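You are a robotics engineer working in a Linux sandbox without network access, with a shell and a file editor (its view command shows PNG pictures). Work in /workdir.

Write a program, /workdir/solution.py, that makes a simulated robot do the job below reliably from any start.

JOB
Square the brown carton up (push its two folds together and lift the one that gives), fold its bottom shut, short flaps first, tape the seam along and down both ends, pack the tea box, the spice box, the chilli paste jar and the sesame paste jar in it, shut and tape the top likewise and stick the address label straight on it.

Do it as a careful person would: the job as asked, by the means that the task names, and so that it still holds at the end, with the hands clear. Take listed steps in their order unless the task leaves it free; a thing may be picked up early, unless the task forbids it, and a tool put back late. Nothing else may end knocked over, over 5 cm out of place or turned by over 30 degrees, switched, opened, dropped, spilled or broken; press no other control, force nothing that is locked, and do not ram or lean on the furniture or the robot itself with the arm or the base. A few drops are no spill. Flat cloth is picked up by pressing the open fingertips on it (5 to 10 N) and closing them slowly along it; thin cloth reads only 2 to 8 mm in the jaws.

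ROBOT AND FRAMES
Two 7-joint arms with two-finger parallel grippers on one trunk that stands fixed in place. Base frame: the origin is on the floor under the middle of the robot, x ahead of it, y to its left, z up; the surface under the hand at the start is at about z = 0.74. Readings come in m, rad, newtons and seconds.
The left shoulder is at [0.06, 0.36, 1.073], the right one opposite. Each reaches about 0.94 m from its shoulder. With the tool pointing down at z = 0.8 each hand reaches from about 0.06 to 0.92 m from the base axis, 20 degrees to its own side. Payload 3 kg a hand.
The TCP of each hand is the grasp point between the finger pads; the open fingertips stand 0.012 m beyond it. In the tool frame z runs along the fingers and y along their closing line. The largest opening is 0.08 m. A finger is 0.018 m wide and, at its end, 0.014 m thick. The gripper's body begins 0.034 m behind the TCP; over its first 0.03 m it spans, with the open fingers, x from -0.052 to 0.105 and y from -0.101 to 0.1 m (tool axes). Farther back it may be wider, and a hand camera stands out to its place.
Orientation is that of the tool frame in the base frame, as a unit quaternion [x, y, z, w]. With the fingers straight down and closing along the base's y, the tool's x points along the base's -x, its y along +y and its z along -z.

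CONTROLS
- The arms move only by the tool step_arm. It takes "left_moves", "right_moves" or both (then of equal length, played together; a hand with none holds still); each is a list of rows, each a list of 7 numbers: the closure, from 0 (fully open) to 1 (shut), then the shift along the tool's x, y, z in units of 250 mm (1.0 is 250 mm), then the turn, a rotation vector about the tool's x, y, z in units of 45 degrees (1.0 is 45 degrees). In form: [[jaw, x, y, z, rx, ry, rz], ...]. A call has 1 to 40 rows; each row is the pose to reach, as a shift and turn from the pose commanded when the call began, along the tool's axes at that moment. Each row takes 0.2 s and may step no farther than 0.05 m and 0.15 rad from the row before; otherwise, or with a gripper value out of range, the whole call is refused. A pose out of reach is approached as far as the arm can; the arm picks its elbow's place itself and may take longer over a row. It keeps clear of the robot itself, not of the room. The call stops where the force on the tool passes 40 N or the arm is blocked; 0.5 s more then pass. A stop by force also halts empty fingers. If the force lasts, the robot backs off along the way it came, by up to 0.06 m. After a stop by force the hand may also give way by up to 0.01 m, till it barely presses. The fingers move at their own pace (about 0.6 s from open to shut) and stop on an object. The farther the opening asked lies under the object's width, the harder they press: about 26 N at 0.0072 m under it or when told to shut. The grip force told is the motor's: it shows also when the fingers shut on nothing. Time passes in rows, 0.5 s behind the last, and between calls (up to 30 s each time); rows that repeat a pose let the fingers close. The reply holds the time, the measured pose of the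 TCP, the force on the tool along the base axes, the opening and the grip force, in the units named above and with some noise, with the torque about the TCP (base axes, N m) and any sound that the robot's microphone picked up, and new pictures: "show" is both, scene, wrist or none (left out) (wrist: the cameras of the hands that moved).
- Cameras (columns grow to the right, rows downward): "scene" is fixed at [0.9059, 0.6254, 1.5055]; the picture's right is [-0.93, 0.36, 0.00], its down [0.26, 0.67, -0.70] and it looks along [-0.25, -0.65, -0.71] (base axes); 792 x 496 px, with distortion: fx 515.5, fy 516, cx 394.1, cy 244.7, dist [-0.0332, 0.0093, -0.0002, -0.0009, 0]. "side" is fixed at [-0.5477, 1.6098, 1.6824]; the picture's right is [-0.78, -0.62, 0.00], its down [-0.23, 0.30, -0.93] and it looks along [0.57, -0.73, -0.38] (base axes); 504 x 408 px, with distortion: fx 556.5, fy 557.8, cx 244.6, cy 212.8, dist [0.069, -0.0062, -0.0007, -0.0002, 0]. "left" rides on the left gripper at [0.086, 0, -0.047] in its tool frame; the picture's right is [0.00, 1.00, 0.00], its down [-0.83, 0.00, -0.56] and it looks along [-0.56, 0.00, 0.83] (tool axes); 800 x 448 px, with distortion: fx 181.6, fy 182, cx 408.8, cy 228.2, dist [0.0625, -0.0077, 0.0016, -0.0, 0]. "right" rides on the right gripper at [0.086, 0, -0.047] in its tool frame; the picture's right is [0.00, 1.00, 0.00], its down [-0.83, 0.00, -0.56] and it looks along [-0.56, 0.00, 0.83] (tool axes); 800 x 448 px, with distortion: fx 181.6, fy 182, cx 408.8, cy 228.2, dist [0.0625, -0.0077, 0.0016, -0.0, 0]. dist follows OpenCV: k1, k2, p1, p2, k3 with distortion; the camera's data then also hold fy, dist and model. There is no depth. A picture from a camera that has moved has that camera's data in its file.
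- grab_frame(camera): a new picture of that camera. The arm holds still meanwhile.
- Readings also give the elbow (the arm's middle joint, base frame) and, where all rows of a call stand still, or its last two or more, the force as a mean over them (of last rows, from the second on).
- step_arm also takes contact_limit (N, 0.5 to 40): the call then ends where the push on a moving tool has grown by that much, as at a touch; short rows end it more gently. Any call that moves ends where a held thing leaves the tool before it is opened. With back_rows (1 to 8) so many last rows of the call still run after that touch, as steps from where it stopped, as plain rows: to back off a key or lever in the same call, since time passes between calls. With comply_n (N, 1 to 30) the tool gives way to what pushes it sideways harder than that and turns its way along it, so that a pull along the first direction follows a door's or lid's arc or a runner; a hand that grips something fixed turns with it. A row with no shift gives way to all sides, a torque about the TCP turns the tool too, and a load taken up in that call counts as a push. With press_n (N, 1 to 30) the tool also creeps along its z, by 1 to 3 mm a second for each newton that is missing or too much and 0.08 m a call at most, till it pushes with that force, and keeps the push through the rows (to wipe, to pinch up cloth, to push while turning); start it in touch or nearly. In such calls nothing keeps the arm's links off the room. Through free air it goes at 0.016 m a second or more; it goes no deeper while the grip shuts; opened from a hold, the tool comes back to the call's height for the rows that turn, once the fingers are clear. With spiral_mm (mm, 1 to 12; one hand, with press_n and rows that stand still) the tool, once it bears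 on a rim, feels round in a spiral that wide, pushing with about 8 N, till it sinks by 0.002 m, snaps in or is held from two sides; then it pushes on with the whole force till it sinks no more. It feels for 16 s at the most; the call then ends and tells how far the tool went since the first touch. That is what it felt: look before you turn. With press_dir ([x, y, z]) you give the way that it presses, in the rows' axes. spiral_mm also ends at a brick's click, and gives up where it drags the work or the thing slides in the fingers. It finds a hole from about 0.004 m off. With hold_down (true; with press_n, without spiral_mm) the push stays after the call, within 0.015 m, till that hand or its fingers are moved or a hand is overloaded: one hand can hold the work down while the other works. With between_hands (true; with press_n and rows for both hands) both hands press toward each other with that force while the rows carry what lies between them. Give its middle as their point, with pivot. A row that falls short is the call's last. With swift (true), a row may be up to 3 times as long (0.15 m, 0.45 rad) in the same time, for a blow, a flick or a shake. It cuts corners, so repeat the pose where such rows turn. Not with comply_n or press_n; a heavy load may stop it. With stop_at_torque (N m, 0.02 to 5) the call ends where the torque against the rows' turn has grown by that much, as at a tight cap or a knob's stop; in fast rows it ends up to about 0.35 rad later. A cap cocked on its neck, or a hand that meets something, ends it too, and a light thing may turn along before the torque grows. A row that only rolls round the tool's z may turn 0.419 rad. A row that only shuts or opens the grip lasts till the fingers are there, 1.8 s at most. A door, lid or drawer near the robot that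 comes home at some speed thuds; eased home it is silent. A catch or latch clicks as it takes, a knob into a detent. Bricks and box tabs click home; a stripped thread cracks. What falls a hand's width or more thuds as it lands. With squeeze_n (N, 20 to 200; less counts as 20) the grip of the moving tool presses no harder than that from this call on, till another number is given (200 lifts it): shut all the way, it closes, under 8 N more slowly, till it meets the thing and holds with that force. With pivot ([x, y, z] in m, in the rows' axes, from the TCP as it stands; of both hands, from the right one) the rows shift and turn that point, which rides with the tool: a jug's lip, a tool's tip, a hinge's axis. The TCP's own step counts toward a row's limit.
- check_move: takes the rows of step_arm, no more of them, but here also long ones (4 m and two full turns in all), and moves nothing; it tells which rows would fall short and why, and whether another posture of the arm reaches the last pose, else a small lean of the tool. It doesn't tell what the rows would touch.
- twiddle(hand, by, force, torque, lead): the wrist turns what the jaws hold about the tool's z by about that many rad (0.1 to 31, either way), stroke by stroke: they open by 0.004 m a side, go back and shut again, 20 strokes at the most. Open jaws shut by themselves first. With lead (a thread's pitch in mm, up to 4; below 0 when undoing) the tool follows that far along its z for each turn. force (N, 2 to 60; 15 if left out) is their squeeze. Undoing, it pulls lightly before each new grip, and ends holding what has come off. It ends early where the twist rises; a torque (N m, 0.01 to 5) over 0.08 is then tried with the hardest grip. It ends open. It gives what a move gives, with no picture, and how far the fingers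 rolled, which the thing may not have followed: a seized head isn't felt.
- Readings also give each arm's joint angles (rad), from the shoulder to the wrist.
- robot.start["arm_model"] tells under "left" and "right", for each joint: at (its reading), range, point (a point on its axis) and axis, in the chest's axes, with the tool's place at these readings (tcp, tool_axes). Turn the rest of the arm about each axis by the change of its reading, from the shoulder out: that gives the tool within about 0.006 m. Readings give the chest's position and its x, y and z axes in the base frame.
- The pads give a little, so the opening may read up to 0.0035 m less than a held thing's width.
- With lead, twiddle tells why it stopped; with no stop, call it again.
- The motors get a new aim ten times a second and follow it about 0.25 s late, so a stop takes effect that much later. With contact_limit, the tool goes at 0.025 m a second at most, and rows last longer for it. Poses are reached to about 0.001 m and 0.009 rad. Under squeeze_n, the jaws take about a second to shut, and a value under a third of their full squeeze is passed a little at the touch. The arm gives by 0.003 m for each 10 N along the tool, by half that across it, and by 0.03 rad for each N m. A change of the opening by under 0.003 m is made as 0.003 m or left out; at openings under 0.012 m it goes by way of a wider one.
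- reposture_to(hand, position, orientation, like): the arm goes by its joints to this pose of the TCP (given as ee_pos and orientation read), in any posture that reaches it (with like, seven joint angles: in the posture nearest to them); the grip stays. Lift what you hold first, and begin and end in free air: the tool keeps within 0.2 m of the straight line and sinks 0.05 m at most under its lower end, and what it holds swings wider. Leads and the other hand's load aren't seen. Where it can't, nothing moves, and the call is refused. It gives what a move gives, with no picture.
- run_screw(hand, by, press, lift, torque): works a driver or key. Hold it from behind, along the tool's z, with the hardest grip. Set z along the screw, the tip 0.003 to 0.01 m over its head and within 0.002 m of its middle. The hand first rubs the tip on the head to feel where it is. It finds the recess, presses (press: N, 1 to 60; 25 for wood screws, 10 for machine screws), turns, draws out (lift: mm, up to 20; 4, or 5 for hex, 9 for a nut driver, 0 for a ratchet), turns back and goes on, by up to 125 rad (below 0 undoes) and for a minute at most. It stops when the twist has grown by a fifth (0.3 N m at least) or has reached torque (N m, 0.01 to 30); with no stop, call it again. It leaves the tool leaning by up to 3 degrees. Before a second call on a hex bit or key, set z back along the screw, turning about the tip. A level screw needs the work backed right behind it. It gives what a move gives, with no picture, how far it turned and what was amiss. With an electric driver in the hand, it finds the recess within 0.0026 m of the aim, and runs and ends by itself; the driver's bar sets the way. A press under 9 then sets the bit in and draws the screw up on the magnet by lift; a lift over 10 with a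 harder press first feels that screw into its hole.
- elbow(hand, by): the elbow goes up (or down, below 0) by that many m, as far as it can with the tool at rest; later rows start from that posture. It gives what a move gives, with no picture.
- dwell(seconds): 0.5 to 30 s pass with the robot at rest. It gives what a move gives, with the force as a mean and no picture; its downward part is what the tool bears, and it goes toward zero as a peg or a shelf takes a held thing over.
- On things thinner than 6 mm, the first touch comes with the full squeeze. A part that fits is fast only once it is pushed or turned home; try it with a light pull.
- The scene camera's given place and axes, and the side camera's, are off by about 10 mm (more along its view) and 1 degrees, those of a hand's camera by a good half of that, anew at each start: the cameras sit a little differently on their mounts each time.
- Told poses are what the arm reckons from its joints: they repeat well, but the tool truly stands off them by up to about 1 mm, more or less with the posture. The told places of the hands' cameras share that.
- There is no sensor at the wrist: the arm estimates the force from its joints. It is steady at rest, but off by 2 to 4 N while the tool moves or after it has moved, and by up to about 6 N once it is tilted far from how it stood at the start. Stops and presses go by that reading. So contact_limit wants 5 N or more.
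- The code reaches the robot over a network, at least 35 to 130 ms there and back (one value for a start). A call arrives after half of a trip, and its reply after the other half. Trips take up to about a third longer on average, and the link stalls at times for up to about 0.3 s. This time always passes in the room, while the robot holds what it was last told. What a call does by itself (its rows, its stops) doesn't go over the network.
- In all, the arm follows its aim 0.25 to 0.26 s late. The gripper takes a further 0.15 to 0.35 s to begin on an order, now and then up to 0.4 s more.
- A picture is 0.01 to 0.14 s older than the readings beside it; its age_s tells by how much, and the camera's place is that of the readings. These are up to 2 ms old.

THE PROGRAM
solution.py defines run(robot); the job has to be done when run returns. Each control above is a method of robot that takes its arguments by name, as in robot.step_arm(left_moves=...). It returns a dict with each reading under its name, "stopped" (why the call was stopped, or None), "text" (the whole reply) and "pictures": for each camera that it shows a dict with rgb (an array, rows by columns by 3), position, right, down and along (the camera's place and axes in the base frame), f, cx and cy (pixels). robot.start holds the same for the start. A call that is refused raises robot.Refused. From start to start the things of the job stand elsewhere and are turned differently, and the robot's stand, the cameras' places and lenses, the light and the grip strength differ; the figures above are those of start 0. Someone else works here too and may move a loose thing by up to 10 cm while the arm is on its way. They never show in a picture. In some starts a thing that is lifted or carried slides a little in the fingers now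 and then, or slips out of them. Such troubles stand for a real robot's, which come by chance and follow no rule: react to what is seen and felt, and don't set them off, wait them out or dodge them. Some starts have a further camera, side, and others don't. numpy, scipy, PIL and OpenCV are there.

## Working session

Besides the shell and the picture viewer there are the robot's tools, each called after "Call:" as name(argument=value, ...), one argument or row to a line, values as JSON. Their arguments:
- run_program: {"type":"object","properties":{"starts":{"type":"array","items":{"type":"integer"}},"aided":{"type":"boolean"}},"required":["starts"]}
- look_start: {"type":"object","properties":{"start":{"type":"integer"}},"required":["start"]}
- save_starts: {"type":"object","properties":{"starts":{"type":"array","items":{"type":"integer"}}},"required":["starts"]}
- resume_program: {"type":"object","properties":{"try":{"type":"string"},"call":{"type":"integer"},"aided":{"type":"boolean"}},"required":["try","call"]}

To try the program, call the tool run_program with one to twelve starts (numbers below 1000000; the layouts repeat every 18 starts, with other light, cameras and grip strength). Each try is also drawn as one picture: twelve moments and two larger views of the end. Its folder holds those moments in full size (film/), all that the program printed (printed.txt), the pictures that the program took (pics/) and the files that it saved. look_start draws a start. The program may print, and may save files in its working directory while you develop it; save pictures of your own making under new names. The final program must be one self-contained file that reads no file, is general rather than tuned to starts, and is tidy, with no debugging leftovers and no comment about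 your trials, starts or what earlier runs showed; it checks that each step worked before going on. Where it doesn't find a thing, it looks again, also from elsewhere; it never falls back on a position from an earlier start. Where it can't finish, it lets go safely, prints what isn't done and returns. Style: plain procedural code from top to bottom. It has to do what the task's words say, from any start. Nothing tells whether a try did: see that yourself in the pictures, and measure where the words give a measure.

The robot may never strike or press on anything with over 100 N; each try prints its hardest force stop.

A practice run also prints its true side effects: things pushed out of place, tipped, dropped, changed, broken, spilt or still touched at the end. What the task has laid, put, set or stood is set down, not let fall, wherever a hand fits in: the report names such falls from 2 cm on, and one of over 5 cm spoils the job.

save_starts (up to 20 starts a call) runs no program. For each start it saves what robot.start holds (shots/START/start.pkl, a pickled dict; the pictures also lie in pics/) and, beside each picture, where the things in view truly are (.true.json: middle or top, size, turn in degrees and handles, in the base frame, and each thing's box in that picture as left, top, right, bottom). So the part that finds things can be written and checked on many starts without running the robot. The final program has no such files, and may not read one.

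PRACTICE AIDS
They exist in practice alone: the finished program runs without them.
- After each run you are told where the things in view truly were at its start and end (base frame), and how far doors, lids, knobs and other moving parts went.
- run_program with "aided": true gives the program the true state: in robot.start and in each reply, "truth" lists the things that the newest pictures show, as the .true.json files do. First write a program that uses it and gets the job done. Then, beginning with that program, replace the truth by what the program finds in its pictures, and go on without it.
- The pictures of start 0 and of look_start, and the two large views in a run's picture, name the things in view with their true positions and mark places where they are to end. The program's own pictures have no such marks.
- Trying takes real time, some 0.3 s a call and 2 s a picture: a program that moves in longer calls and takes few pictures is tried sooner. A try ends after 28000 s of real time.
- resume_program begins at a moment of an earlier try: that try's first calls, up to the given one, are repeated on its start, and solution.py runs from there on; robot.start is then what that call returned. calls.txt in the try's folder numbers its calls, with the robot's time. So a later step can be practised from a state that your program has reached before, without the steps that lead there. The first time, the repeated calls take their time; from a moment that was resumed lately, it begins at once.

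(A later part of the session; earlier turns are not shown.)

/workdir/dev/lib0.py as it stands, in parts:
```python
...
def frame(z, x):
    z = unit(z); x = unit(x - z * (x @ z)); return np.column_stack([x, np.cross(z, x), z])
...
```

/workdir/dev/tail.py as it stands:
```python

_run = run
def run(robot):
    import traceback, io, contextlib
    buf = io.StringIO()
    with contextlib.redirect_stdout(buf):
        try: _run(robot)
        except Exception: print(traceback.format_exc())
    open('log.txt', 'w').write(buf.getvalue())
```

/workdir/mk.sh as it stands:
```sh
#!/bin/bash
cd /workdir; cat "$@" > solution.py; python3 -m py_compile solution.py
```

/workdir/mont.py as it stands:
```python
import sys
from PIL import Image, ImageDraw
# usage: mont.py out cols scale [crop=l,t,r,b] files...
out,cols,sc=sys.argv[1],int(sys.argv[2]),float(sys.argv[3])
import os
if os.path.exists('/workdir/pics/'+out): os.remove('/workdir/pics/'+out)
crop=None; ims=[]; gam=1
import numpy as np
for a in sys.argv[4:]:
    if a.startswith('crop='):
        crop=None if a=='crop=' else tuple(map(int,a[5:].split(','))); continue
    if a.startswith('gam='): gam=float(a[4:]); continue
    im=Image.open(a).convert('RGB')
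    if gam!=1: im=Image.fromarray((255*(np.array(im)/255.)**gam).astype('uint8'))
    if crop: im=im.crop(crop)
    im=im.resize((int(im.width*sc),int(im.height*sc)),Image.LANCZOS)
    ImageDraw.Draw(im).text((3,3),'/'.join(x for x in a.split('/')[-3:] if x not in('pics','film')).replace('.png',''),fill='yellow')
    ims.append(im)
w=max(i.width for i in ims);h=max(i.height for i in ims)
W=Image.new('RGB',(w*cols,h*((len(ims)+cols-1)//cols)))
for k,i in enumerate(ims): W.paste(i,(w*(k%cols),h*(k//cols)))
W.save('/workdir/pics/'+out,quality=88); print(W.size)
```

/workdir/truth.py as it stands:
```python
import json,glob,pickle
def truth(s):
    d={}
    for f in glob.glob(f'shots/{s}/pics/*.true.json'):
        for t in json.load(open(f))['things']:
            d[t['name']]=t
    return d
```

View /workdir/start0/pics/000_scene.png

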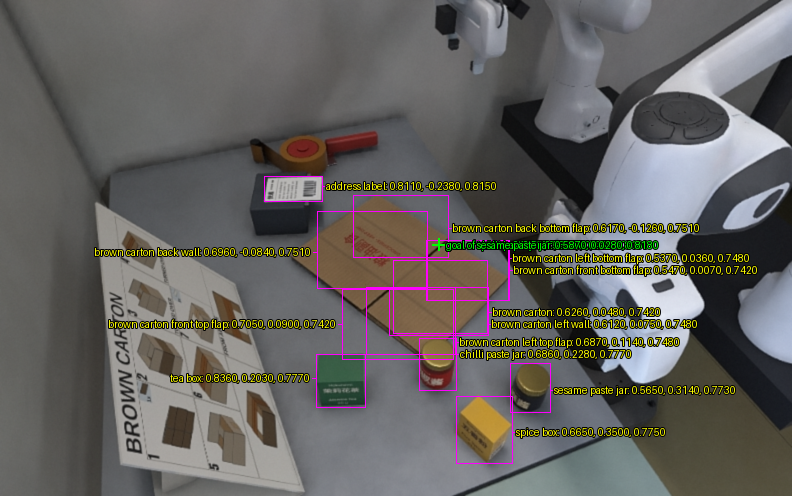

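```bash
cd /workdir; python3 - <<'EOF'
from truth import truth
import json
for s in range(18):
    T=truth(s)
    def f(n):
        t=T.get(n)
        return '%5.0f %4.0f %4.0f'%(t['centre'][0]*1000,t['centre'][1]*1000,t['yaw']) if t else '      ----     '
    print('%2d'%s,*[f(n)+' |' for n in ('brown carton','tea box','spice box','chilli paste jar','sesame paste jar','red tape gun','address label','carton leaflet')])
T=truth(8)
for k,t in T.items(): print({a:b for a,b in t.items() if a!='box'})
EOF
cat dev/e1.py; ls shots/8 shots/8/pics
```

```text
 0   626   48  -62 |   836  203  -18 |   665  350  113 |   686  228  111 |   565  314   84 |       ----      |   811 -238 -106 |       ----      |
 1   618  -26 -105 |   678  196  -18 |   817  130 -100 |   463  158    2 |   793  -57   -4 |   590 -480   15 |   855 -383  -80 |       ----      |
 2   684  -35 -100 |   762  162 -150 |   895  310   91 |   892  162  124 |   625  204   93 |   691 -414   21 |   946 -314  -88 |       ----      |
 3   545 -105  -90 |   393   80   87 |   721   23 -137 |   488   46  -17 |   704  187   86 |   579 -548    5 |   750 -410  -90 |       ----      |
 4   642    7  -78 |   889  156  -61 |   777  207  -36 |   675  218 -146 |   570  171  110 |       ----      |   929 -334  -91 |       ----      |
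 5   595  -55  -90 |   774  159   61 |   573  183 -171 |   437  126  -61 |   687  281 -143 |       ----      |   800 -360  -90 |       ----      |
 6   577   10  -83 |   406  295 -156 |   574  203 -110 |   409  186   53 |   662  210  -99 |   612 -458    3 |   771 -308  -88 |       ----      |
 7   520   27   -2 |   438  341 -123 |   753  223  -30 |   630  232 -170 |   513  245 -112 |   616 -419    7 |   714 -240 -102 |       ----      |
 8   624 -103  -83 |   631   87  116 |   519  193   60 |   805  118  128 |   616  181   35 |   678 -526   -5 |   892 -435  -74 |       ----      |
 9   627   30  -71 |   671  327  -81 |   637  213  142 |   866  182  -15 |   759  247   84 |   709 -310   17 |   916 -255  -91 |       ----      |
10   534   59  -58 |   759  347   -4 |   699  123  -81 |   493  322  -18 |   670  245   37 |   603 -403   22 |   882 -262  -89 |       ----      |
11   666  -14  -87 |   789  190  177 |   596  204  147 |   699  211   19 |   877  136  173 |       ----      |   923 -302  -88 |       ----      |
12   464  -88  -70 |   616   83   78 |   691  199   61 |   732  -68   37 |   539  223 -160 |   552 -502   18 |   799 -436  -84 |       ----      |
13   632 -179  -65 |   553   56 -144 |   506  190  150 |   727   51  -22 |   824  -21  128 |   731 -587    5 |   888 -432  -86 |       ----      |
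14   658  -34  -74 |   574  186  140 |   683  289  163 |   664  209  -85 |   853  311 -172 |   697 -439    5 |   926 -340  -88 |       ----      |
15   626  -36 -112 |   746  101  -85 |   699  339  161 |   704  268  176 |   796  208  -28 |       ----      |   800 -310  -90 |       ----      |
16   588 -112  -84 |   584   57   99 |   471  187   24 |   677  174   82 |   791   91  139 |   633 -437   22 |   878 -414 -122 |       ----      |
17   711   14 -113 |   743  357  -82 |   540  298   98 |   704  253   12 |   866  170   90 |       ----      |   900 -260  -90 |       ----      |
{'name': 'brown carton', 'centre': [0.624, -0.103, 0.742], 'size': [0.21, 0.101, 0.004], 'yaw': -83.0, 'tilt': 0, 'foot_top_z': [0.74, 0.743]}
{'name': 'tea box', 'centre': [0.631, 0.087, 0.777], 'size': [0.07, 0.048, 0.075], 'yaw': 116.0, 'tilt': 0, 'foot_top_z': [0.74, 0.815]}
{'name': 'brown carton inside', 'top': [0.579, -0.108, 0.818], 'size': [0.198, 0.138], 'yaw': -83.0}
{'name': 'spice box', 'centre': [0.519, 0.193, 0.775], 'size': [0.062, 0.04, 0.07], 'yaw': 60.0, 'tilt': 0, 'foot_top_z': [0.74, 0.81]}
{'name': 'chilli paste jar', 'centre': [0.805, 0.118, 0.777], 'size': [0.054, 0.054, 0.074], 'yaw': 128.0, 'tilt': 0, 'foot_top_z': [0.74, 0.814]}
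{'name': 'sesame paste jar', 'centre': [0.616, 0.181, 0.773], 'size': [0.052, 0.052, 0.066], 'yaw': 35.0, 'tilt': 0, 'foot_top_z': [0.74, 0.806]}
{'name': 'address label', 'centre': [0.892, -0.435, 0.815], 'size': [0.076, 0.114, 0.0], 'yaw': -74.0, 'tilt': 0, 'foot_top_z': [0.814, 0.816]}
{'name': 'brown carton back bottom flap', 'centre': [0.553, -0.262, 0.751], 'handles': [[0.527, -0.299, 0.751]], 'moves': 'turns', 'axis': [0.12, -0.99, 0.0], 'pivot': [0.591, -0.258, 0.751], 'now': 0.0, 'shut_open': [90.0, 0.0]}
{'name': 'brown carton back wall', 'centre': [0.641, -0.252, 0.751], 'moves': 'turns', 'axis': [-0.99, -0.12, 0.0], 'pivot': [0.653, -0.356, 0.749], 'now': 178.0, 'shut_open': [90.0, 0.0]}
{'name': 'brown carton front bottom flap', 'centre': [0.535, -0.113, 0.742], 'handles': [[0.502, -0.083, 0.742]], 'moves': 'turns', 'axis': [-0.12, 0.99, 0.0], 'pivot': [0.573, -0.109, 0.742], 'now': 0.0, 'shut_open': [90.0, 0.0]}
{'name': 'brown carton back top flap', 'centre': [0.729, -0.241, 0.751], 'handles': [[0.759, -0.238, 0.751]], 'moves': 'turns', 'axis': [-0.12, 0.99, 0.0], 'pivot': [0.691, -0.246, 0.751], 'now': 0.0, 'shut_open': [90.0, 0.0]}
{'name': 'brown carton left bottom flap', 'centre': [0.536, -0.083, 0.748], 'handles': [[0.509, -0.11, 0.749]], 'moves': 'turns', 'axis': [0.12, -0.99, 0.03], 'pivot': [0.574, -0.078, 0.748], 'now': 0.0, 'shut_open': [90.0, 0.0]}
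{'name': 'brown carton left wall', 'centre': [0.62, -0.073, 0.748], 'moves': 'turns', 'axis': [-0.99, -0.12, 0.0], 'pivot': [0.629, -0.147, 0.749], 'now': 2.0, 'shut_open': [90.0, 0.0]}
{'name': 'red tape gun', 'centre': [0.678, -0.526, 0.769], 'size': [0.307, 0.125, 0.058], 'yaw': -5.0, 'tilt': 0, 'foot_top_z': [0.74, 0.798], 'handles': [[0.583, -0.534, 0.769]]}
{'name': 'brown carton front top flap', 'centre': [0.712, -0.093, 0.742], 'handles': [[0.742, -0.089, 0.742]], 'moves': 'turns', 'axis': [0.12, -0.99, 0.0], 'pivot': [0.674, -0.097, 0.742], 'now': 0.0, 'shut_open': [90.0, 0.0]}
{'name': 'brown carton left top flap', 'centre': [0.705, -0.063, 0.748], 'handles': [[0.734, -0.06, 0.748]], 'moves': 'turns', 'axis': [-0.12, 0.99, -0.03], 'pivot': [0.667, -0.068, 0.748], 'now': 0.0, 'shut_open': [90.0, 0.0]}
def run(robot):
    begin(robot)
    print([a for a in dir(robot) if not a.startswith('_')])
    r = go(right=(V(0.68,-0.53,0.90), down(0), 0), left=(V(0.45,0.45,1.1),down(0),0), show='both')
    print(r['text']); print(r.keys())
    r = go(right=(V(0.76,-0.53,0.86), down(0), 0), show='wrist')
    r = go(right=(V(0.66,-0.58,0.84), down(-90), 0), show='wrist')
    r = go(right=(V(0.60,-0.53,0.86), down(0), 0), show='wrist')
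    r = go(right=(V(0.68,-0.52,0.85), down(90), 0), show='wrist')
    r = go(right=(V(0.72,-0.41,0.86), down(0), 0), show='wrist')
    r = go(right=(V(0.72,-0.2,1.0), rot(Y,-35)@down(0), 0), show='both')
    tr(r)
shots/8:
pics
start.pkl

shots/8/pics:
000_left.json
000_left.png
000_left.true.json
000_right.json
000_right.png
000_right.true.json
000_scene.json
000_scene.png
000_scene.true.json
000_side.json
000_side.png
000_side.true.json
```

```bash
cd /workdir; python3 mont.py a.jpg 2 1 shots/8/pics/000_right.png shots/8/pics/000_left.png shots/17/pics/000_right.png shots/17/pics/000_left.png shots/12/pics/000_right.png shots/12/pics/000_left.png
```

```text
(1600, 1344)
```

View /workdir/pics/a.jpg

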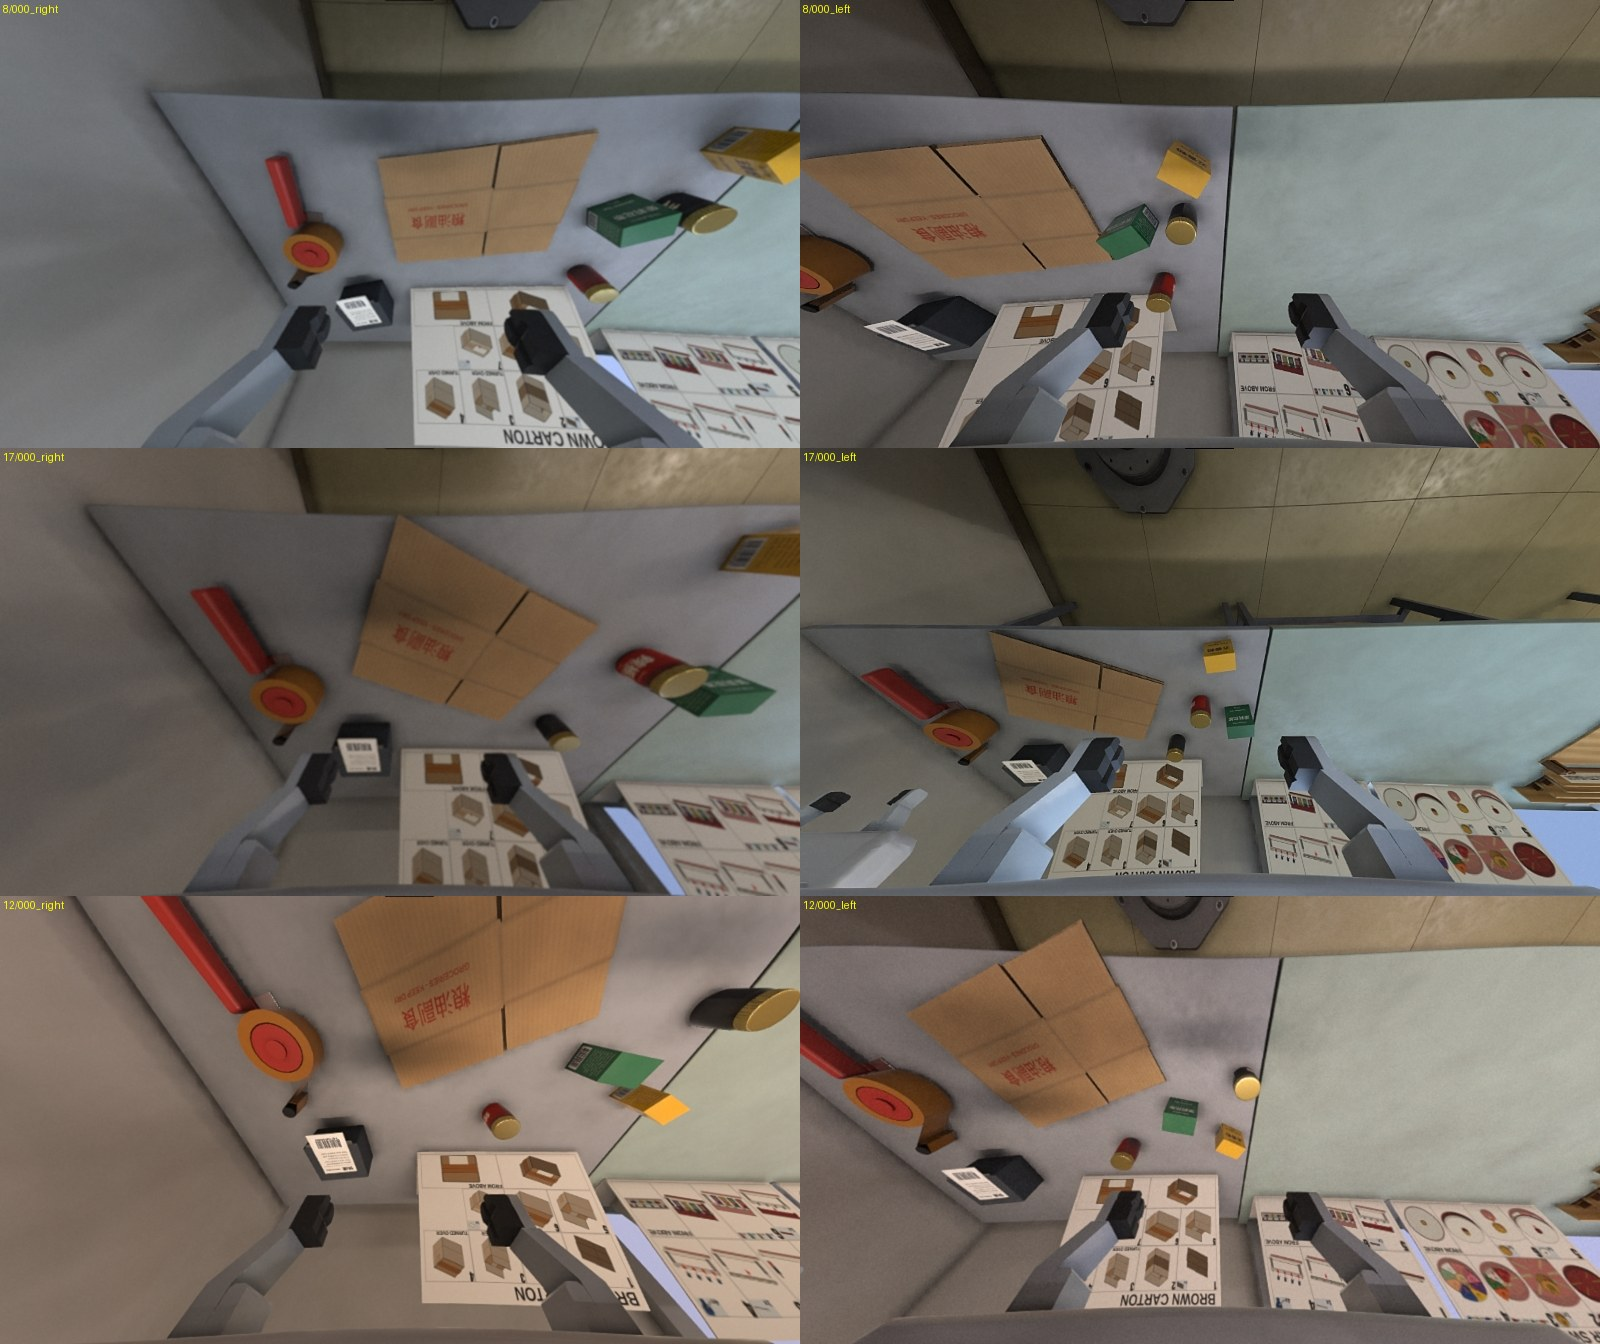

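```bash
cd /workdir; mkdir -p src; cat > src/a_base.py <<'EOF'
"""Sets up the flat carton, tapes its bottom, packs it, tapes its top and sticks the label on it.

Lengths are in metres, angles in degrees, places in the base frame.
"""
import cv2
import numpy as np
from scipy.optimize import least_squares
from scipy.spatial.transform import Rotation

TABLE = 0.74
HANDS = ('left', 'right')
SIDE = {'left': 1, 'right': -1}
X, Y, Z = np.eye(3)

state = {}


# ---------------------------------------------------------------- geometry

def vec(*values):
    return np.array(values, float)


def unit(v):
    return v / np.linalg.norm(v, axis=-1, keepdims=True)


def sin(angle):
    return np.sin(np.radians(angle))


def cos(angle):
    return np.cos(np.radians(angle))


def wrap(angle, period=360):
    return (angle + period / 2) % period - period / 2


def rot(axis, angle):
    return Rotation.from_rotvec(axis * np.radians(angle)).as_matrix()


def down(yaw=0):
    """Tool axes with the fingers pointing down; at yaw 0 the hand camera is on the robot's side."""
    return rot(Z, yaw) @ np.diag([-1.0, 1.0, -1.0])


def bearing(hand, point):
    """Direction of a point as seen from that arm's shoulder."""
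    return np.degrees(np.arctan2(point[1] - 0.36 * SIDE[hand], point[0] - 0.06))


# ---------------------------------------------------------------- moving

def measured(hand):
    reply = state['reply']
    return vec(*reply[hand + '_ee_pos']), Rotation.from_quat(reply[hand + '_orientation']).as_matrix()


def force(hand):
    return vec(*state['reply'][hand + '_wrist_force'])


def opening(hand):
    return state['reply'][hand + '_width']


def aim(hand):
    """The (position, axes, jaw) that the hand was last told to take."""
    return state['aim'][hand]


def accept_pose(hand):
    state['aim'][hand] = (*measured(hand), aim(hand)[2])


def interpolate(paths, speed, turn):
    """Cuts the hands' waypoints into rows of equal number; None in a waypoint keeps that value."""
    now = {hand: aim(hand) for hand in paths}
    rows = {hand: [] for hand in paths}
    for index in range(max(map(len, paths.values()))):
        goals, turns, count = {}, {}, 1
        for hand, path in paths.items():
            given = (*path[min(index, len(path) - 1)], None, None)
            goals[hand] = tuple(old if new is None else new for old, new in zip(now[hand], given))
            turns[hand] = Rotation.from_matrix(now[hand][1].T @ goals[hand][1]).as_rotvec()
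            count = max(count, np.linalg.norm(goals[hand][0] - now[hand][0]) / min(0.049, 0.2 * speed),
                        np.linalg.norm(turns[hand]) / min(0.145, 0.2 * turn))
        for share in np.linspace(0, 1, int(np.ceil(count - 1e-6)) + 1)[1:]:
            for hand, (position, axes, _) in now.items():
                rows[hand].append((position + share * (goals[hand][0] - position),
                                   axes @ Rotation.from_rotvec(share * turns[hand]).as_matrix(), goals[hand][2]))
        now = goals
    return rows


def try_move(left=None, right=None, speed=0.22, turn=0.72, hold=0, show=None, **options):
    """Moves the hands through waypoints (position, axes, jaw). Returns why they stopped short, or None."""
    paths = {hand: [path] if isinstance(path, tuple) else path
             for hand, path in zip(HANDS, (left, right)) if path is not None}
    rows = {hand: poses + poses[-1:] * hold for hand, poses in interpolate(paths, speed, turn).items()}
    while any(rows.values()):
        steps = {}
        for hand, poses in rows.items():
            origin, base, _ = aim(hand)
            steps[hand] = np.array([[jaw, *(base.T @ (position - origin) / 0.25),
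                                     *(Rotation.from_matrix(base.T @ axes).as_rotvec(degrees=True) / 45)]
                                    for position, axes, jaw in poses[:40]])
        count = min(np.cumprod(np.linalg.norm(step[:, 4:], axis=1) < 2.9).sum() for step in steps.values())
        arguments = {hand + '_moves': step[:count].tolist() for hand, step in steps.items()}
        for hand, poses in rows.items():
            state['aim'][hand], rows[hand] = poses[count - 1], poses[count:]
        if show and not any(rows.values()):
            arguments['show'] = show
        reply = state['reply'] = state['robot'].step_arm(**arguments, **options)
        stopped = reply['stopped'] or ('a pose was out of reach' if 'out of reach' in reply['text'] else None)
        if stopped:
            for hand in rows:
                accept_pose(hand)
            return stopped
    return None


def move(**arguments):
    stopped = try_move(**arguments)
    if stopped:
        raise RuntimeError(stopped)


def relax(hand):
    """Brings the elbow back over the arm where it has wandered sideways. The hand must be in free air."""
    position, axes, _ = aim(hand)
    toward = bearing(hand, position)
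    elbow = vec(*state['reply'][hand + '_elbow']) - vec(0.06, 0.36 * SIDE[hand], 0)
    if abs(elbow @ rot(Z, toward) @ Y) < 0.05 and abs(state['reply'][hand + '_joint angles'][2]) < 0.6:
        return
    yaw = np.degrees(np.arctan2(-axes[1, 0], -axes[0, 0]))
    like = [np.radians(toward), 0.2, 0, 1.9, 0, 1.0, np.radians(wrap(toward - yaw + 45) - 45)]
    try:
        state['reply'] = state['robot'].reposture_to(hand=hand, position=position.tolist(), like=like,
                                                     orientation=Rotation.from_matrix(axes).as_quat().tolist())
    except state['robot'].Refused:
        return
    accept_pose(hand)


def begin(robot):
    state.clear()
    state.update(robot=robot, reply=robot.start)
    state['aim'] = {hand: (*measured(hand), 0.0) for hand in HANDS}
EOF
cat > dev/survey.py <<'EOF'

import pickle
def run(robot):
    begin(robot)
    out = [(robot.start.get('truth'), {h: measured(h) for h in HANDS})]
    def lk(l, r):
        move(left=l, right=r, hold=1, show='wrist')
        out.append((state['reply'].get('truth'), {h: measured(h) for h in HANDS}))
        print(state['reply']['t'], [np.round(measured(h)[0] - aim(h)[0], 4) for h in HANDS], [state['reply'][h + '_joint angles'] for h in HANDS])
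    lk((vec(.55, .22, 1.10), down(0), 0), (vec(.55, -.25, 1.10), down(0), 0))
    lk((vec(.66, .16, 1.04), down(-85)), (vec(.66, -.16, 1.04), down(85)))
    lk((vec(.66, .18, 1.08), down(-170)), (vec(.66, -.20, 1.08), down(170)))
    lk((vec(.60, .26, 1.04), rot(X, -20) @ down(-90)), (vec(.60, -.20, 1.04), rot(X, 20) @ down(90)))
    lk((vec(.66, .16, 1.04), down(0)), (vec(.66, -.26, 1.04), down(0)))
    print({k: (v if k != 'rgb' else v.shape) for k, v in state['reply']['pictures']['left'].items()})
    pickle.dump(out, open('o.pkl', 'wb'))
EOF
./mk.sh src/a_base.py dev/survey.py dev/tail.py
```

```text
(no output)
```

Call:
run_program(
  starts=[18,19,20,21,25,27,28,30,31,32,33,35],
  aided=true,
)

```text
start 18: the program ran to its end; ended at 14 s after 5 calls; force stops 0; side effects: none; picture: runs/026_start18/film.png
truly, at the start (base frame, m): brown carton middle [0.626, 0.048, 0.742], turned -62.0 degrees; tea box middle [0.836, 0.203, 0.777], turned -18.0 degrees; brown carton inside top [0.587, 0.028, 0.818], turned -62.0 degrees; spice box middle [0.665, 0.35, 0.775], turned 113.0 degrees; chilli paste jar middle [0.686, 0.228, 0.777], turned 111.0 degrees; sesame paste jar middle [0.565, 0.314, 0.773], turned 84.0 degrees; address label middle [0.811, -0.238, 0.815], turned -106.0 degrees; brown carton back bottom flap middle [0.617, -0.126, 0.751], turned to 0.0 degrees (shut 90.0, open 0.0); label feeder middle [0.836, -0.245, 0.777], turned -106.0 degrees; brown carton back wall middle [0.696, -0.084, 0.751], turned to 178.0 degrees (shut 90.0, open 0.0); red tape gun middle [0.719, -0.413, 0.769], turned -3.0 degrees; brown carton left wall middle [0.612, 0.075, 0.748], turned to 2.0 degrees (shut 90.0, open 0.0); brown carton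 left top flap middle [0.687, 0.114, 0.748], turned to 0.0 degrees (shut 90.0, open 0.0); brown carton back top flap middle [0.774, -0.043, 0.751], turned to 0.0 degrees (shut 90.0, open 0.0); brown carton left bottom flap middle [0.537, 0.036, 0.748], turned to 0.0 degrees (shut 90.0, open 0.0); brown carton front top flap middle [0.705, 0.09, 0.742], turned to 0.0 degrees (shut 90.0, open 0.0)
truly, at the end (base frame, m): brown carton middle [0.626, 0.048, 0.742], turned -62.0 degrees; tea box middle [0.836, 0.203, 0.777], turned -18.0 degrees; brown carton inside top [0.587, 0.028, 0.818], turned -62.0 degrees; spice box middle [0.665, 0.35, 0.775], turned 113.0 degrees; chilli paste jar middle [0.686, 0.228, 0.777], turned 111.0 degrees; sesame paste jar middle [0.565, 0.314, 0.773], turned 84.0 degrees; address label middle [0.811, -0.238, 0.815], turned -106.0 degrees; brown carton left top flap middle [0.687, 0.114, 0.748], turned to 0.0 degrees (shut 90.0, open 0.0); brown carton left wall middle [0.612, 0.075, 0.748], turned to 2.0 degrees (shut 90.0, open 0.0); brown carton front top flap middle [0.705, 0.09, 0.742], turned to 0.0 degrees (shut 90.0, open 0.0); label feeder middle [0.836, -0.245, 0.777], turned -106.0 degrees; red tape gun middle [0.719, -0.413, 0.769], turned -3.0 degrees; brown carton back bottom flap middle [0.617, -0.126, 0.751], turned to 0.0 degrees (shut 90.0, open 0.0); brown carton left bottom flap middle [0.537, 0.036, 0.748], turned to 0.0 degrees (shut 90.0, open 0.0); brown carton back wall middle [0.696, -0.084, 0.751], turned to 178.0 degrees (shut 90.0, open 0.0); brown carton front bottom flap middle [0.547, 0.007, 0.742], turned to 0.0 degrees (shut 90.0, open 0.0)
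truly, parts that move: brown carton back bottom flap turns from 90 (shut) to 0 (open) degrees: 0 at the start, 0 to 0 on the way, 0 at the end; brown carton back wall turns from 90 (shut) to 0 (open) degrees: 178 at the start, 178 to 178 on the way, 178 at the end; brown carton left wall turns from 90 (shut) to 0 (open) degrees: 2 at the start, 2 to 2 on the way, 2 at the end; brown carton left top flap turns from 90 (shut) to 0 (open) degrees: 0 at the start, 0 to 0 on the way, 0 at the end; brown carton back top flap turns from 90 (shut) to 0 (open) degrees: 0 at the start, 0 to 0 on the way, 0 at the end; brown carton left bottom flap turns from 90 (shut) to 0 (open) degrees: 0 at the start, 0 to 0 on the way, 0 at the end; brown carton front top flap turns from 90 (shut) to 0 (open) degrees: 0 at the start, 0 to 0 on the way, 0 at the end; brown carton front bottom flap turns from 90 (shut) to 0 (open) degrees: 0 at the start, 0 to 0 on the way, 0 at the end

start 19: the program ran to its end; ended at 14 s after 5 calls; force stops 0; side effects: none; picture: runs/026_start19/film.png
truly, at the start (base frame, m): brown carton middle [0.618, -0.026, 0.742], turned -105.0 degrees; tea box middle [0.678, 0.196, 0.777], turned -18.0 degrees; brown carton inside top [0.575, -0.015, 0.818], turned -105.0 degrees; spice box middle [0.817, 0.13, 0.775], turned -100.0 degrees; chilli paste jar middle [0.463, 0.158, 0.777], turned 2.0 degrees; sesame paste jar middle [0.793, -0.057, 0.773], turned -4.0 degrees; address label middle [0.855, -0.383, 0.815], turned -80.0 degrees; brown carton back top flap middle [0.666, -0.193, 0.751], turned to 0.0 degrees (shut 90.0, open 0.0); red tape gun middle [0.59, -0.48, 0.769], turned 15.0 degrees; brown carton back wall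 middle [0.58, -0.171, 0.751], turned to 178.0 degrees (shut 90.0, open 0.0); brown carton left bottom flap middle [0.544, 0.025, 0.748], turned to 0.0 degrees (shut 90.0, open 0.0); brown carton right bottom flap middle [0.49, -0.179, 0.744], turned to -0.0 degrees (shut 90.0, open 0.0); brown carton back bottom flap middle [0.494, -0.148, 0.751], turned to 0.0 degrees (shut 90.0, open 0.0); brown carton front bottom flap middle [0.532, -0.003, 0.742], turned to 0.0 degrees (shut 90.0, open 0.0); brown carton left wall middle [0.626, 0.003, 0.748], turned to 2.0 degrees (shut 90.0, open 0.0); label feeder middle [0.88, -0.379, 0.777], turned -80.0 degrees
truly, at the end (base frame, m): brown carton middle [0.618, -0.026, 0.742], turned -105.0 degrees; tea box middle [0.678, 0.196, 0.777], turned -18.0 degrees; brown carton inside top [0.575, -0.015, 0.818], turned -105.0 degrees; spice box middle [0.817, 0.13, 0.775], turned -100.0 degrees; chilli paste jar middle [0.463, 0.158, 0.777], turned 2.0 degrees; sesame paste jar middle [0.793, -0.057, 0.773], turned -4.0 degrees; address label middle [0.855, -0.383, 0.815], turned -80.0 degrees; brown carton back top flap middle [0.666, -0.193, 0.751], turned to 0.0 degrees (shut 90.0, open 0.0); brown carton back wall middle [0.58, -0.171, 0.751], turned to 178.0 degrees (shut 90.0, open 0.0); brown carton left wall middle [0.626, 0.003, 0.748], turned to 2.0 degrees (shut 90.0, open 0.0); brown carton left bottom flap middle [0.544, 0.025, 0.748], turned to 0.0 degrees (shut 90.0, open 0.0); brown carton left top flap middle [0.708, -0.018, 0.748], turned to 0.0 degrees (shut 90.0, open 0.0); red tape gun middle [0.59, -0.48, 0.769], turned 15.0 degrees; brown carton right bottom flap middle [0.49, -0.179, 0.744], turned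 to -0.0 degrees (shut 90.0, open 0.0); brown carton back bottom flap middle [0.494, -0.148, 0.751], turned to 0.0 degrees (shut 90.0, open 0.0); brown carton front bottom flap middle [0.532, -0.003, 0.742], turned to 0.0 degrees (shut 90.0, open 0.0)
truly, parts that move: brown carton back top flap turns from 90 (shut) to 0 (open) degrees: 0 at the start, 0 to 0 on the way, 0 at the end; brown carton back wall turns from 90 (shut) to 0 (open) degrees: 178 at the start, 178 to 178 on the way, 178 at the end; brown carton left bottom flap turns from 90 (shut) to 0 (open) degrees: 0 at the start, 0 to 0 on the way, 0 at the end; brown carton right bottom flap turns from 90 (shut) to 0 (open) degrees: -0 at the start, -0 to -0 on the way, -0 at the end; brown carton back bottom flap turns from 90 (shut) to 0 (open) degrees: 0 at the start, 0 to 0 on the way, 0 at the end; brown carton front bottom flap turns from 90 (shut) to 0 (open) degrees: 0 at the start, 0 to 0 on the way, 0 at the end; brown carton left wall turns from 90 (shut) to 0 (open) degrees: 2 at the start, 2 to 2 on the way, 2 at the end; brown carton front top flap turns from 90 (shut) to 0 (open) degrees: 0 at the start, 0 to 0 on the way, 0 at the end

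start 20: the program ran to its end; ended at 13 s after 5 calls; force stops 0; side effects: none; picture: runs/026_start20/film.png
truly, at the start (base frame, m): brown carton middle [0.684, -0.035, 0.742], turned -100.0 degrees; tea box middle [0.762, 0.162, 0.777], turned -150.0 degrees; brown carton inside top [0.64, -0.027, 0.818], turned -100.0 degrees; spice box middle [0.895, 0.311, 0.775], turned 91.0 degrees; chilli paste jar middle [0.892, 0.162, 0.777], turned 124.0 degrees; sesame paste jar middle [0.625, 0.204, 0.773], turned 93.0 degrees; address label middle [0.946, -0.313, 0.815], turned -88.0 degrees; brown carton back wall middle [0.658, -0.183, 0.751], turned to 178.0 degrees (shut 90.0, open 0.0); brown carton back bottom flap middle [0.571, -0.167, 0.751], turned to 0.0 degrees (shut 90.0, open 0.0); brown carton right bottom flap middle [0.569, -0.197, 0.744], turned to -0.0 degrees (shut 90.0, open 0.0); brown carton back top flap middle [0.745, -0.198, 0.751], turned to 0.0 degrees (shut 90.0, open 0.0); red tape gun middle [0.691, -0.414, 0.769], turned 21.0 degrees; brown carton front bottom flap middle [0.597, -0.019, 0.742], turned to 0.0 degrees (shut 90.0, open 0.0); brown carton left wall middle [0.69, -0.005, 0.748], turned to 2.0 degrees (shut 90.0, open 0.0); brown carton front top flap middle [0.772, -0.051, 0.742], turned to 0.0 degrees (shut 90.0, open 0.0); brown carton left bottom flap middle [0.606, 0.01, 0.748], turned to 0.0 degrees (shut 90.0, open 0.0)
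truly, at the end (base frame, m): brown carton middle [0.684, -0.035, 0.742], turned -100.0 degrees; tea box middle [0.762, 0.162, 0.777], turned -150.0 degrees; brown carton inside top [0.64, -0.027, 0.818], turned -100.0 degrees; spice box middle [0.895, 0.311, 0.775], turned 91.0 degrees; chilli paste jar middle [0.892, 0.162, 0.777], turned 124.0 degrees; sesame paste jar middle [0.625, 0.204, 0.773], turned 93.0 degrees; address label middle [0.946, -0.313, 0.815], turned -88.0 degrees; brown carton back wall middle [0.658, -0.183, 0.751], turned to 178.0 degrees (shut 90.0, open 0.0); brown carton back top flap middle [0.745, -0.198, 0.751], turned to 0.0 degrees (shut 90.0, open 0.0); red tape gun middle [0.691, -0.414, 0.769], turned 21.0 degrees; brown carton right bottom flap middle [0.569, -0.197, 0.744], turned to -0.0 degrees (shut 90.0, open 0.0); brown carton back bottom flap middle [0.571, -0.167, 0.751], turned to 0.0 degrees (shut 90.0, open 0.0); brown carton left bottom flap middle [0.606, 0.01, 0.748], turned to 0.0 degrees (shut 90.0, open 0.0); brown carton left wall middle [0.69, -0.005, 0.748], turned to 2.0 degrees (shut 90.0, open 0.0); brown carton front bottom flap middle [0.597, -0.019, 0.742], turned to 0.0 degrees (shut 90.0, open 0.0); brown carton left top flap middle [0.773, -0.02, 0.748], turned to 0.0 degrees (shut 90.0, open 0.0)
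truly, parts that move: brown carton back wall turns from 90 (shut) to 0 (open) degrees: 178 at the start, 178 to 178 on the way, 178 at the end; brown carton back bottom flap turns from 90 (shut) to 0 (open) degrees: 0 at the start, 0 to 0 on the way, 0 at the end; brown carton right bottom flap turns from 90 (shut) to 0 (open) degrees: -0 at the start, -0 to -0 on the way, -0 at the end; brown carton back top flap turns from 90 (shut) to 0 (open) degrees: 0 at the start, 0 to 0 on the way, 0 at the end; brown carton front bottom flap turns from 90 (shut) to 0 (open) degrees: 0 at the start, 0 to 0 on the way, 0 at the end; brown carton left wall turns from 90 (shut) to 0 (open) degrees: 2 at the start, 2 to 2 on the way, 2 at the end; brown carton front top flap turns from 90 (shut) to 0 (open) degrees: 0 at the start, 0 to 0 on the way, 0 at the end; brown carton left bottom flap turns from 90 (shut) to 0 (open) degrees: 0 at the start, 0 to 0 on the way, 0 at the end

start 21: the program ran to its end; ended at 14 s after 5 calls; force stops 0; side effects: none; picture: runs/026_start21/film.png
truly, at the start (base frame, m): brown carton middle [0.545, -0.105, 0.742], turned -90.0 degrees; tea box middle [0.393, 0.08, 0.777], turned 87.0 degrees; brown carton inside top [0.5, -0.105, 0.818], turned -90.0 degrees; spice box middle [0.721, 0.023, 0.775], turned -137.0 degrees; chilli paste jar middle [0.488, 0.046, 0.777], turned -17.0 degrees; sesame paste jar middle [0.704, 0.187, 0.773], turned 86.0 degrees; address label middle [0.75, -0.41, 0.815], turned -90.0 degrees; brown carton left bottom flap middle [0.46, -0.075, 0.748], turned to 0.0 degrees (shut 90.0, open 0.0); brown carton back bottom flap middle [0.456, -0.255, 0.751], turned to 0.0 degrees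 (shut 90.0, open 0.0); brown carton left wall middle [0.545, -0.075, 0.748], turned to 2.0 degrees (shut 90.0, open 0.0); brown carton back wall middle [0.545, -0.255, 0.751], turned to 178.0 degrees (shut 90.0, open 0.0); brown carton left top flap middle [0.63, -0.075, 0.748], turned to 0.0 degrees (shut 90.0, open 0.0); brown carton front bottom flap middle [0.456, -0.105, 0.742], turned to 0.0 degrees (shut 90.0, open 0.0); brown carton back top flap middle [0.634, -0.255, 0.751], turned to 0.0 degrees (shut 90.0, open 0.0); brown carton front top flap middle [0.634, -0.105, 0.742], turned to 0.0 degrees (shut 90.0, open 0.0)
truly, at the end (base frame, m): brown carton middle [0.545, -0.105, 0.742], turned -90.0 degrees; tea box middle [0.393, 0.08, 0.777], turned 87.0 degrees; brown carton inside top [0.5, -0.105, 0.818], turned -90.0 degrees; spice box middle [0.721, 0.023, 0.775], turned -137.0 degrees; chilli paste jar middle [0.488, 0.046, 0.777], turned -17.0 degrees; sesame paste jar middle [0.704, 0.187, 0.773], turned 86.0 degrees; address label middle [0.75, -0.41, 0.815], turned -90.0 degrees; brown carton back top flap middle [0.634, -0.255, 0.751], turned to 0.0 degrees (shut 90.0, open 0.0); brown carton back wall middle [0.545, -0.255, 0.751], turned to 178.0 degrees (shut 90.0, open 0.0); label feeder middle [0.776, -0.41, 0.777], turned -90.0 degrees; brown carton front top flap middle [0.634, -0.105, 0.742], turned to 0.0 degrees (shut 90.0, open 0.0); brown carton left top flap middle [0.63, -0.075, 0.748], turned to 0.0 degrees (shut 90.0, open 0.0); brown carton back bottom flap middle [0.456, -0.255, 0.751], turned to 0.0 degrees (shut 90.0, open 0.0); brown carton left wall middle [0.545, -0.075, 0.748], turned to 2.0 degrees (shut 90.0, open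 0.0); carton leaflet middle [0.924, -0.115, 0.873], turned -90.0 degrees; brown carton front bottom flap middle [0.456, -0.105, 0.742], turned to 0.0 degrees (shut 90.0, open 0.0)
truly, parts that move: brown carton left bottom flap turns from 90 (shut) to 0 (open) degrees: 0 at the start, 0 to 0 on the way, 0 at the end; brown carton back bottom flap turns from 90 (shut) to 0 (open) degrees: 0 at the start, 0 to 0 on the way, 0 at the end; brown carton left wall turns from 90 (shut) to 0 (open) degrees: 2 at the start, 2 to 2 on the way, 2 at the end; brown carton back wall turns from 90 (shut) to 0 (open) degrees: 178 at the start, 178 to 178 on the way, 178 at the end; brown carton left top flap turns from 90 (shut) to 0 (open) degrees: 0 at the start, 0 to 0 on the way, 0 at the end; brown carton front bottom flap turns from 90 (shut) to 0 (open) degrees: 0 at the start, 0 to 0 on the way, 0 at the end; brown carton back top flap turns from 90 (shut) to 0 (open) degrees: 0 at the start, 0 to 0 on the way, 0 at the end; brown carton front top flap turns from 90 (shut) to 0 (open) degrees: 0 at the start, 0 to 0 on the way, 0 at the end

start 25: the program ran to its end; ended at 14 s after 5 calls; force stops 0; side effects: none; picture: runs/026_start25/film.png
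truly, at the start (base frame, m): brown carton middle [0.52, 0.027, 0.742], turned -2.0 degrees; tea box middle [0.438, 0.341, 0.777], turned -123.0 degrees; brown carton inside top [0.518, -0.017, 0.818], turned -2.0 degrees; spice box middle [0.753, 0.223, 0.775], turned -30.0 degrees; chilli paste jar middle [0.63, 0.232, 0.777], turned -170.0 degrees; sesame paste jar middle [0.513, 0.245, 0.773], turned -112.0 degrees; address label middle [0.714, -0.24, 0.815], turned -102.0 degrees; label feeder middle [0.74, -0.245, 0.777], turned -102.0 degrees; brown carton back bottom flap middle [0.666, -0.067, 0.751], turned to 0.0 degrees (shut 90.0, open 0.0); brown carton front bottom flap middle [0.516, -0.061, 0.742], turned to 0.0 degrees (shut 90.0, open 0.0); brown carton right bottom flap middle [0.696, -0.064, 0.744], turned to -0.0 degrees (shut 90.0, open 0.0); brown carton left bottom flap middle [0.487, -0.056, 0.748], turned to 0.0 degrees (shut 90.0, open 0.0); red tape gun middle [0.616, -0.419, 0.769], turned 7.0 degrees; brown carton left top flap middle [0.493, 0.113, 0.748], turned to 0.0 degrees (shut 90.0, open 0.0); brown carton back wall middle [0.67, 0.022, 0.751], turned to 178.0 degrees (shut 90.0, open 0.0); brown carton front top flap middle [0.523, 0.116, 0.742], turned to 0.0 degrees (shut 90.0, open 0.0)
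truly, at the end (base frame, m): brown carton middle [0.52, 0.027, 0.742], turned -2.0 degrees; tea box middle [0.438, 0.341, 0.777], turned -123.0 degrees; brown carton inside top [0.518, -0.017, 0.818], turned -2.0 degrees; spice box middle [0.753, 0.223, 0.775], turned -30.0 degrees; chilli paste jar middle [0.63, 0.232, 0.777], turned -170.0 degrees; sesame paste jar middle [0.513, 0.245, 0.773], turned -112.0 degrees; address label middle [0.714, -0.24, 0.815], turned -102.0 degrees; label feeder middle [0.74, -0.245, 0.777], turned -102.0 degrees; brown carton back top flap middle [0.673, 0.111, 0.751], turned to 0.0 degrees (shut 90.0, open 0.0); brown carton right top flap middle [0.703, 0.105, 0.744], turned to -0.0 degrees (shut 90.0, open 0.0); red tape gun middle [0.616, -0.419, 0.769], turned 7.0 degrees; brown carton back wall middle [0.67, 0.022, 0.751], turned to 178.0 degrees (shut 90.0, open 0.0); brown carton right wall middle [0.7, 0.021, 0.744], turned to 2.0 degrees (shut 90.0, open 0.0); brown carton front top flap middle [0.523, 0.116, 0.742], turned to 0.0 degrees (shut 90.0, open 0.0); brown carton left top flap middle [0.493, 0.113, 0.748], turned to 0.0 degrees (shut 90.0, open 0.0); carton leaflet middle [0.912, 0.054, 0.873], turned -89.0 degrees
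truly, parts that move: brown carton back bottom flap turns from 90 (shut) to 0 (open) degrees: 0 at the start, 0 to 0 on the way, 0 at the end; brown carton front bottom flap turns from 90 (shut) to 0 (open) degrees: 0 at the start, 0 to 0 on the way, 0 at the end; brown carton right bottom flap turns from 90 (shut) to 0 (open) degrees: -0 at the start, -0 to -0 on the way, -0 at the end; brown carton left bottom flap turns from 90 (shut) to 0 (open) degrees: 0 at the start, 0 to 0 on the way, 0 at the end; brown carton left top flap turns from 90 (shut) to 0 (open) degrees: 0 at the start, 0 to 0 on the way, 0 at the end; brown carton back wall turns from 90 (shut) to 0 (open) degrees: 178 at the start, 178 to 178 on the way, 178 at the end; brown carton front top flap turns from 90 (shut) to 0 (open) degrees: 0 at the start, 0 to 0 on the way, 0 at the end; brown carton back top flap turns from 90 (shut) to 0 (open) degrees: 0 at the start, 0 to 0 on the way, 0 at the end

start 27: the program ran to its end; ended at 14 s after 5 calls; force stops 0; side effects: none; picture: runs/026_start27/film.png
truly, at the start (base frame, m): brown carton middle [0.627, 0.03, 0.742], turned -71.0 degrees; tea box middle [0.671, 0.327, 0.777], turned -81.0 degrees; brown carton inside top [0.585, 0.015, 0.818], turned -71.0 degrees; spice box middle [0.637, 0.213, 0.775], turned 142.0 degrees; chilli paste jar middle [0.866, 0.182, 0.777], turned -15.0 degrees; sesame paste jar middle [0.759, 0.247, 0.773], turned 84.0 degrees; address label middle [0.916, -0.255, 0.815], turned -91.0 degrees; brown carton back bottom flap middle [0.592, -0.141, 0.751], turned to 0.0 degrees (shut 90.0, open 0.0); brown carton back wall middle [0.676, -0.112, 0.751], turned to 178.0 degrees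 (shut 90.0, open 0.0); brown carton front bottom flap middle [0.543, 0.001, 0.742], turned to 0.0 degrees (shut 90.0, open 0.0); brown carton left bottom flap middle [0.537, 0.03, 0.748], turned to 0.0 degrees (shut 90.0, open 0.0); red tape gun middle [0.709, -0.31, 0.769], turned 17.0 degrees; brown carton left wall middle [0.617, 0.058, 0.748], turned to 2.0 degrees (shut 90.0, open 0.0); brown carton back top flap middle [0.76, -0.083, 0.751], turned to 0.0 degrees (shut 90.0, open 0.0); brown carton front top flap middle [0.711, 0.059, 0.742], turned to 0.0 degrees (shut 90.0, open 0.0); brown carton left top flap middle [0.698, 0.086, 0.748], turned to 0.0 degrees (shut 90.0, open 0.0)
truly, at the end (base frame, m): brown carton middle [0.627, 0.03, 0.742], turned -71.0 degrees; tea box middle [0.671, 0.327, 0.777], turned -81.0 degrees; brown carton inside top [0.585, 0.015, 0.818], turned -71.0 degrees; spice box middle [0.637, 0.213, 0.775], turned 142.0 degrees; chilli paste jar middle [0.866, 0.182, 0.777], turned -15.0 degrees; sesame paste jar middle [0.759, 0.247, 0.773], turned 84.0 degrees; address label middle [0.916, -0.255, 0.815], turned -91.0 degrees; red tape gun middle [0.709, -0.31, 0.769], turned 17.0 degrees; brown carton left top flap middle [0.698, 0.086, 0.748], turned to 0.0 degrees (shut 90.0, open 0.0); brown carton left wall middle [0.617, 0.058, 0.748], turned to 2.0 degrees (shut 90.0, open 0.0); brown carton front top flap middle [0.711, 0.059, 0.742], turned to 0.0 degrees (shut 90.0, open 0.0); brown carton back bottom flap middle [0.592, -0.141, 0.751], turned to 0.0 degrees (shut 90.0, open 0.0); brown carton back wall middle [0.676, -0.112, 0.751], turned to 178.0 degrees (shut 90.0, open 0.0); brown carton left bottom flap middle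 [0.537, 0.03, 0.748], turned to 0.0 degrees (shut 90.0, open 0.0); brown carton back top flap middle [0.76, -0.083, 0.751], turned to 0.0 degrees (shut 90.0, open 0.0); brown carton front bottom flap middle [0.543, 0.001, 0.742], turned to 0.0 degrees (shut 90.0, open 0.0)
truly, parts that move: brown carton back bottom flap turns from 90 (shut) to 0 (open) degrees: 0 at the start, 0 to 0 on the way, 0 at the end; brown carton back wall turns from 90 (shut) to 0 (open) degrees: 178 at the start, 178 to 178 on the way, 178 at the end; brown carton front bottom flap turns from 90 (shut) to 0 (open) degrees: 0 at the start, 0 to 0 on the way, 0 at the end; brown carton left bottom flap turns from 90 (shut) to 0 (open) degrees: 0 at the start, 0 to 0 on the way, 0 at the end; brown carton left wall turns from 90 (shut) to 0 (open) degrees: 2 at the start, 2 to 2 on the way, 2 at the end; brown carton back top flap turns from 90 (shut) to 0 (open) degrees: 0 at the start, 0 to 0 on the way, 0 at the end; brown carton front top flap turns from 90 (shut) to 0 (open) degrees: 0 at the start, 0 to 0 on the way, 0 at the end; brown carton left top flap turns from 90 (shut) to 0 (open) degrees: 0 at the start, 0 to 0 on the way, 0 at the end

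start 28: the program ran to its end; ended at 14 s after 5 calls; force stops 0; side effects: none; picture: runs/026_start28/film.png
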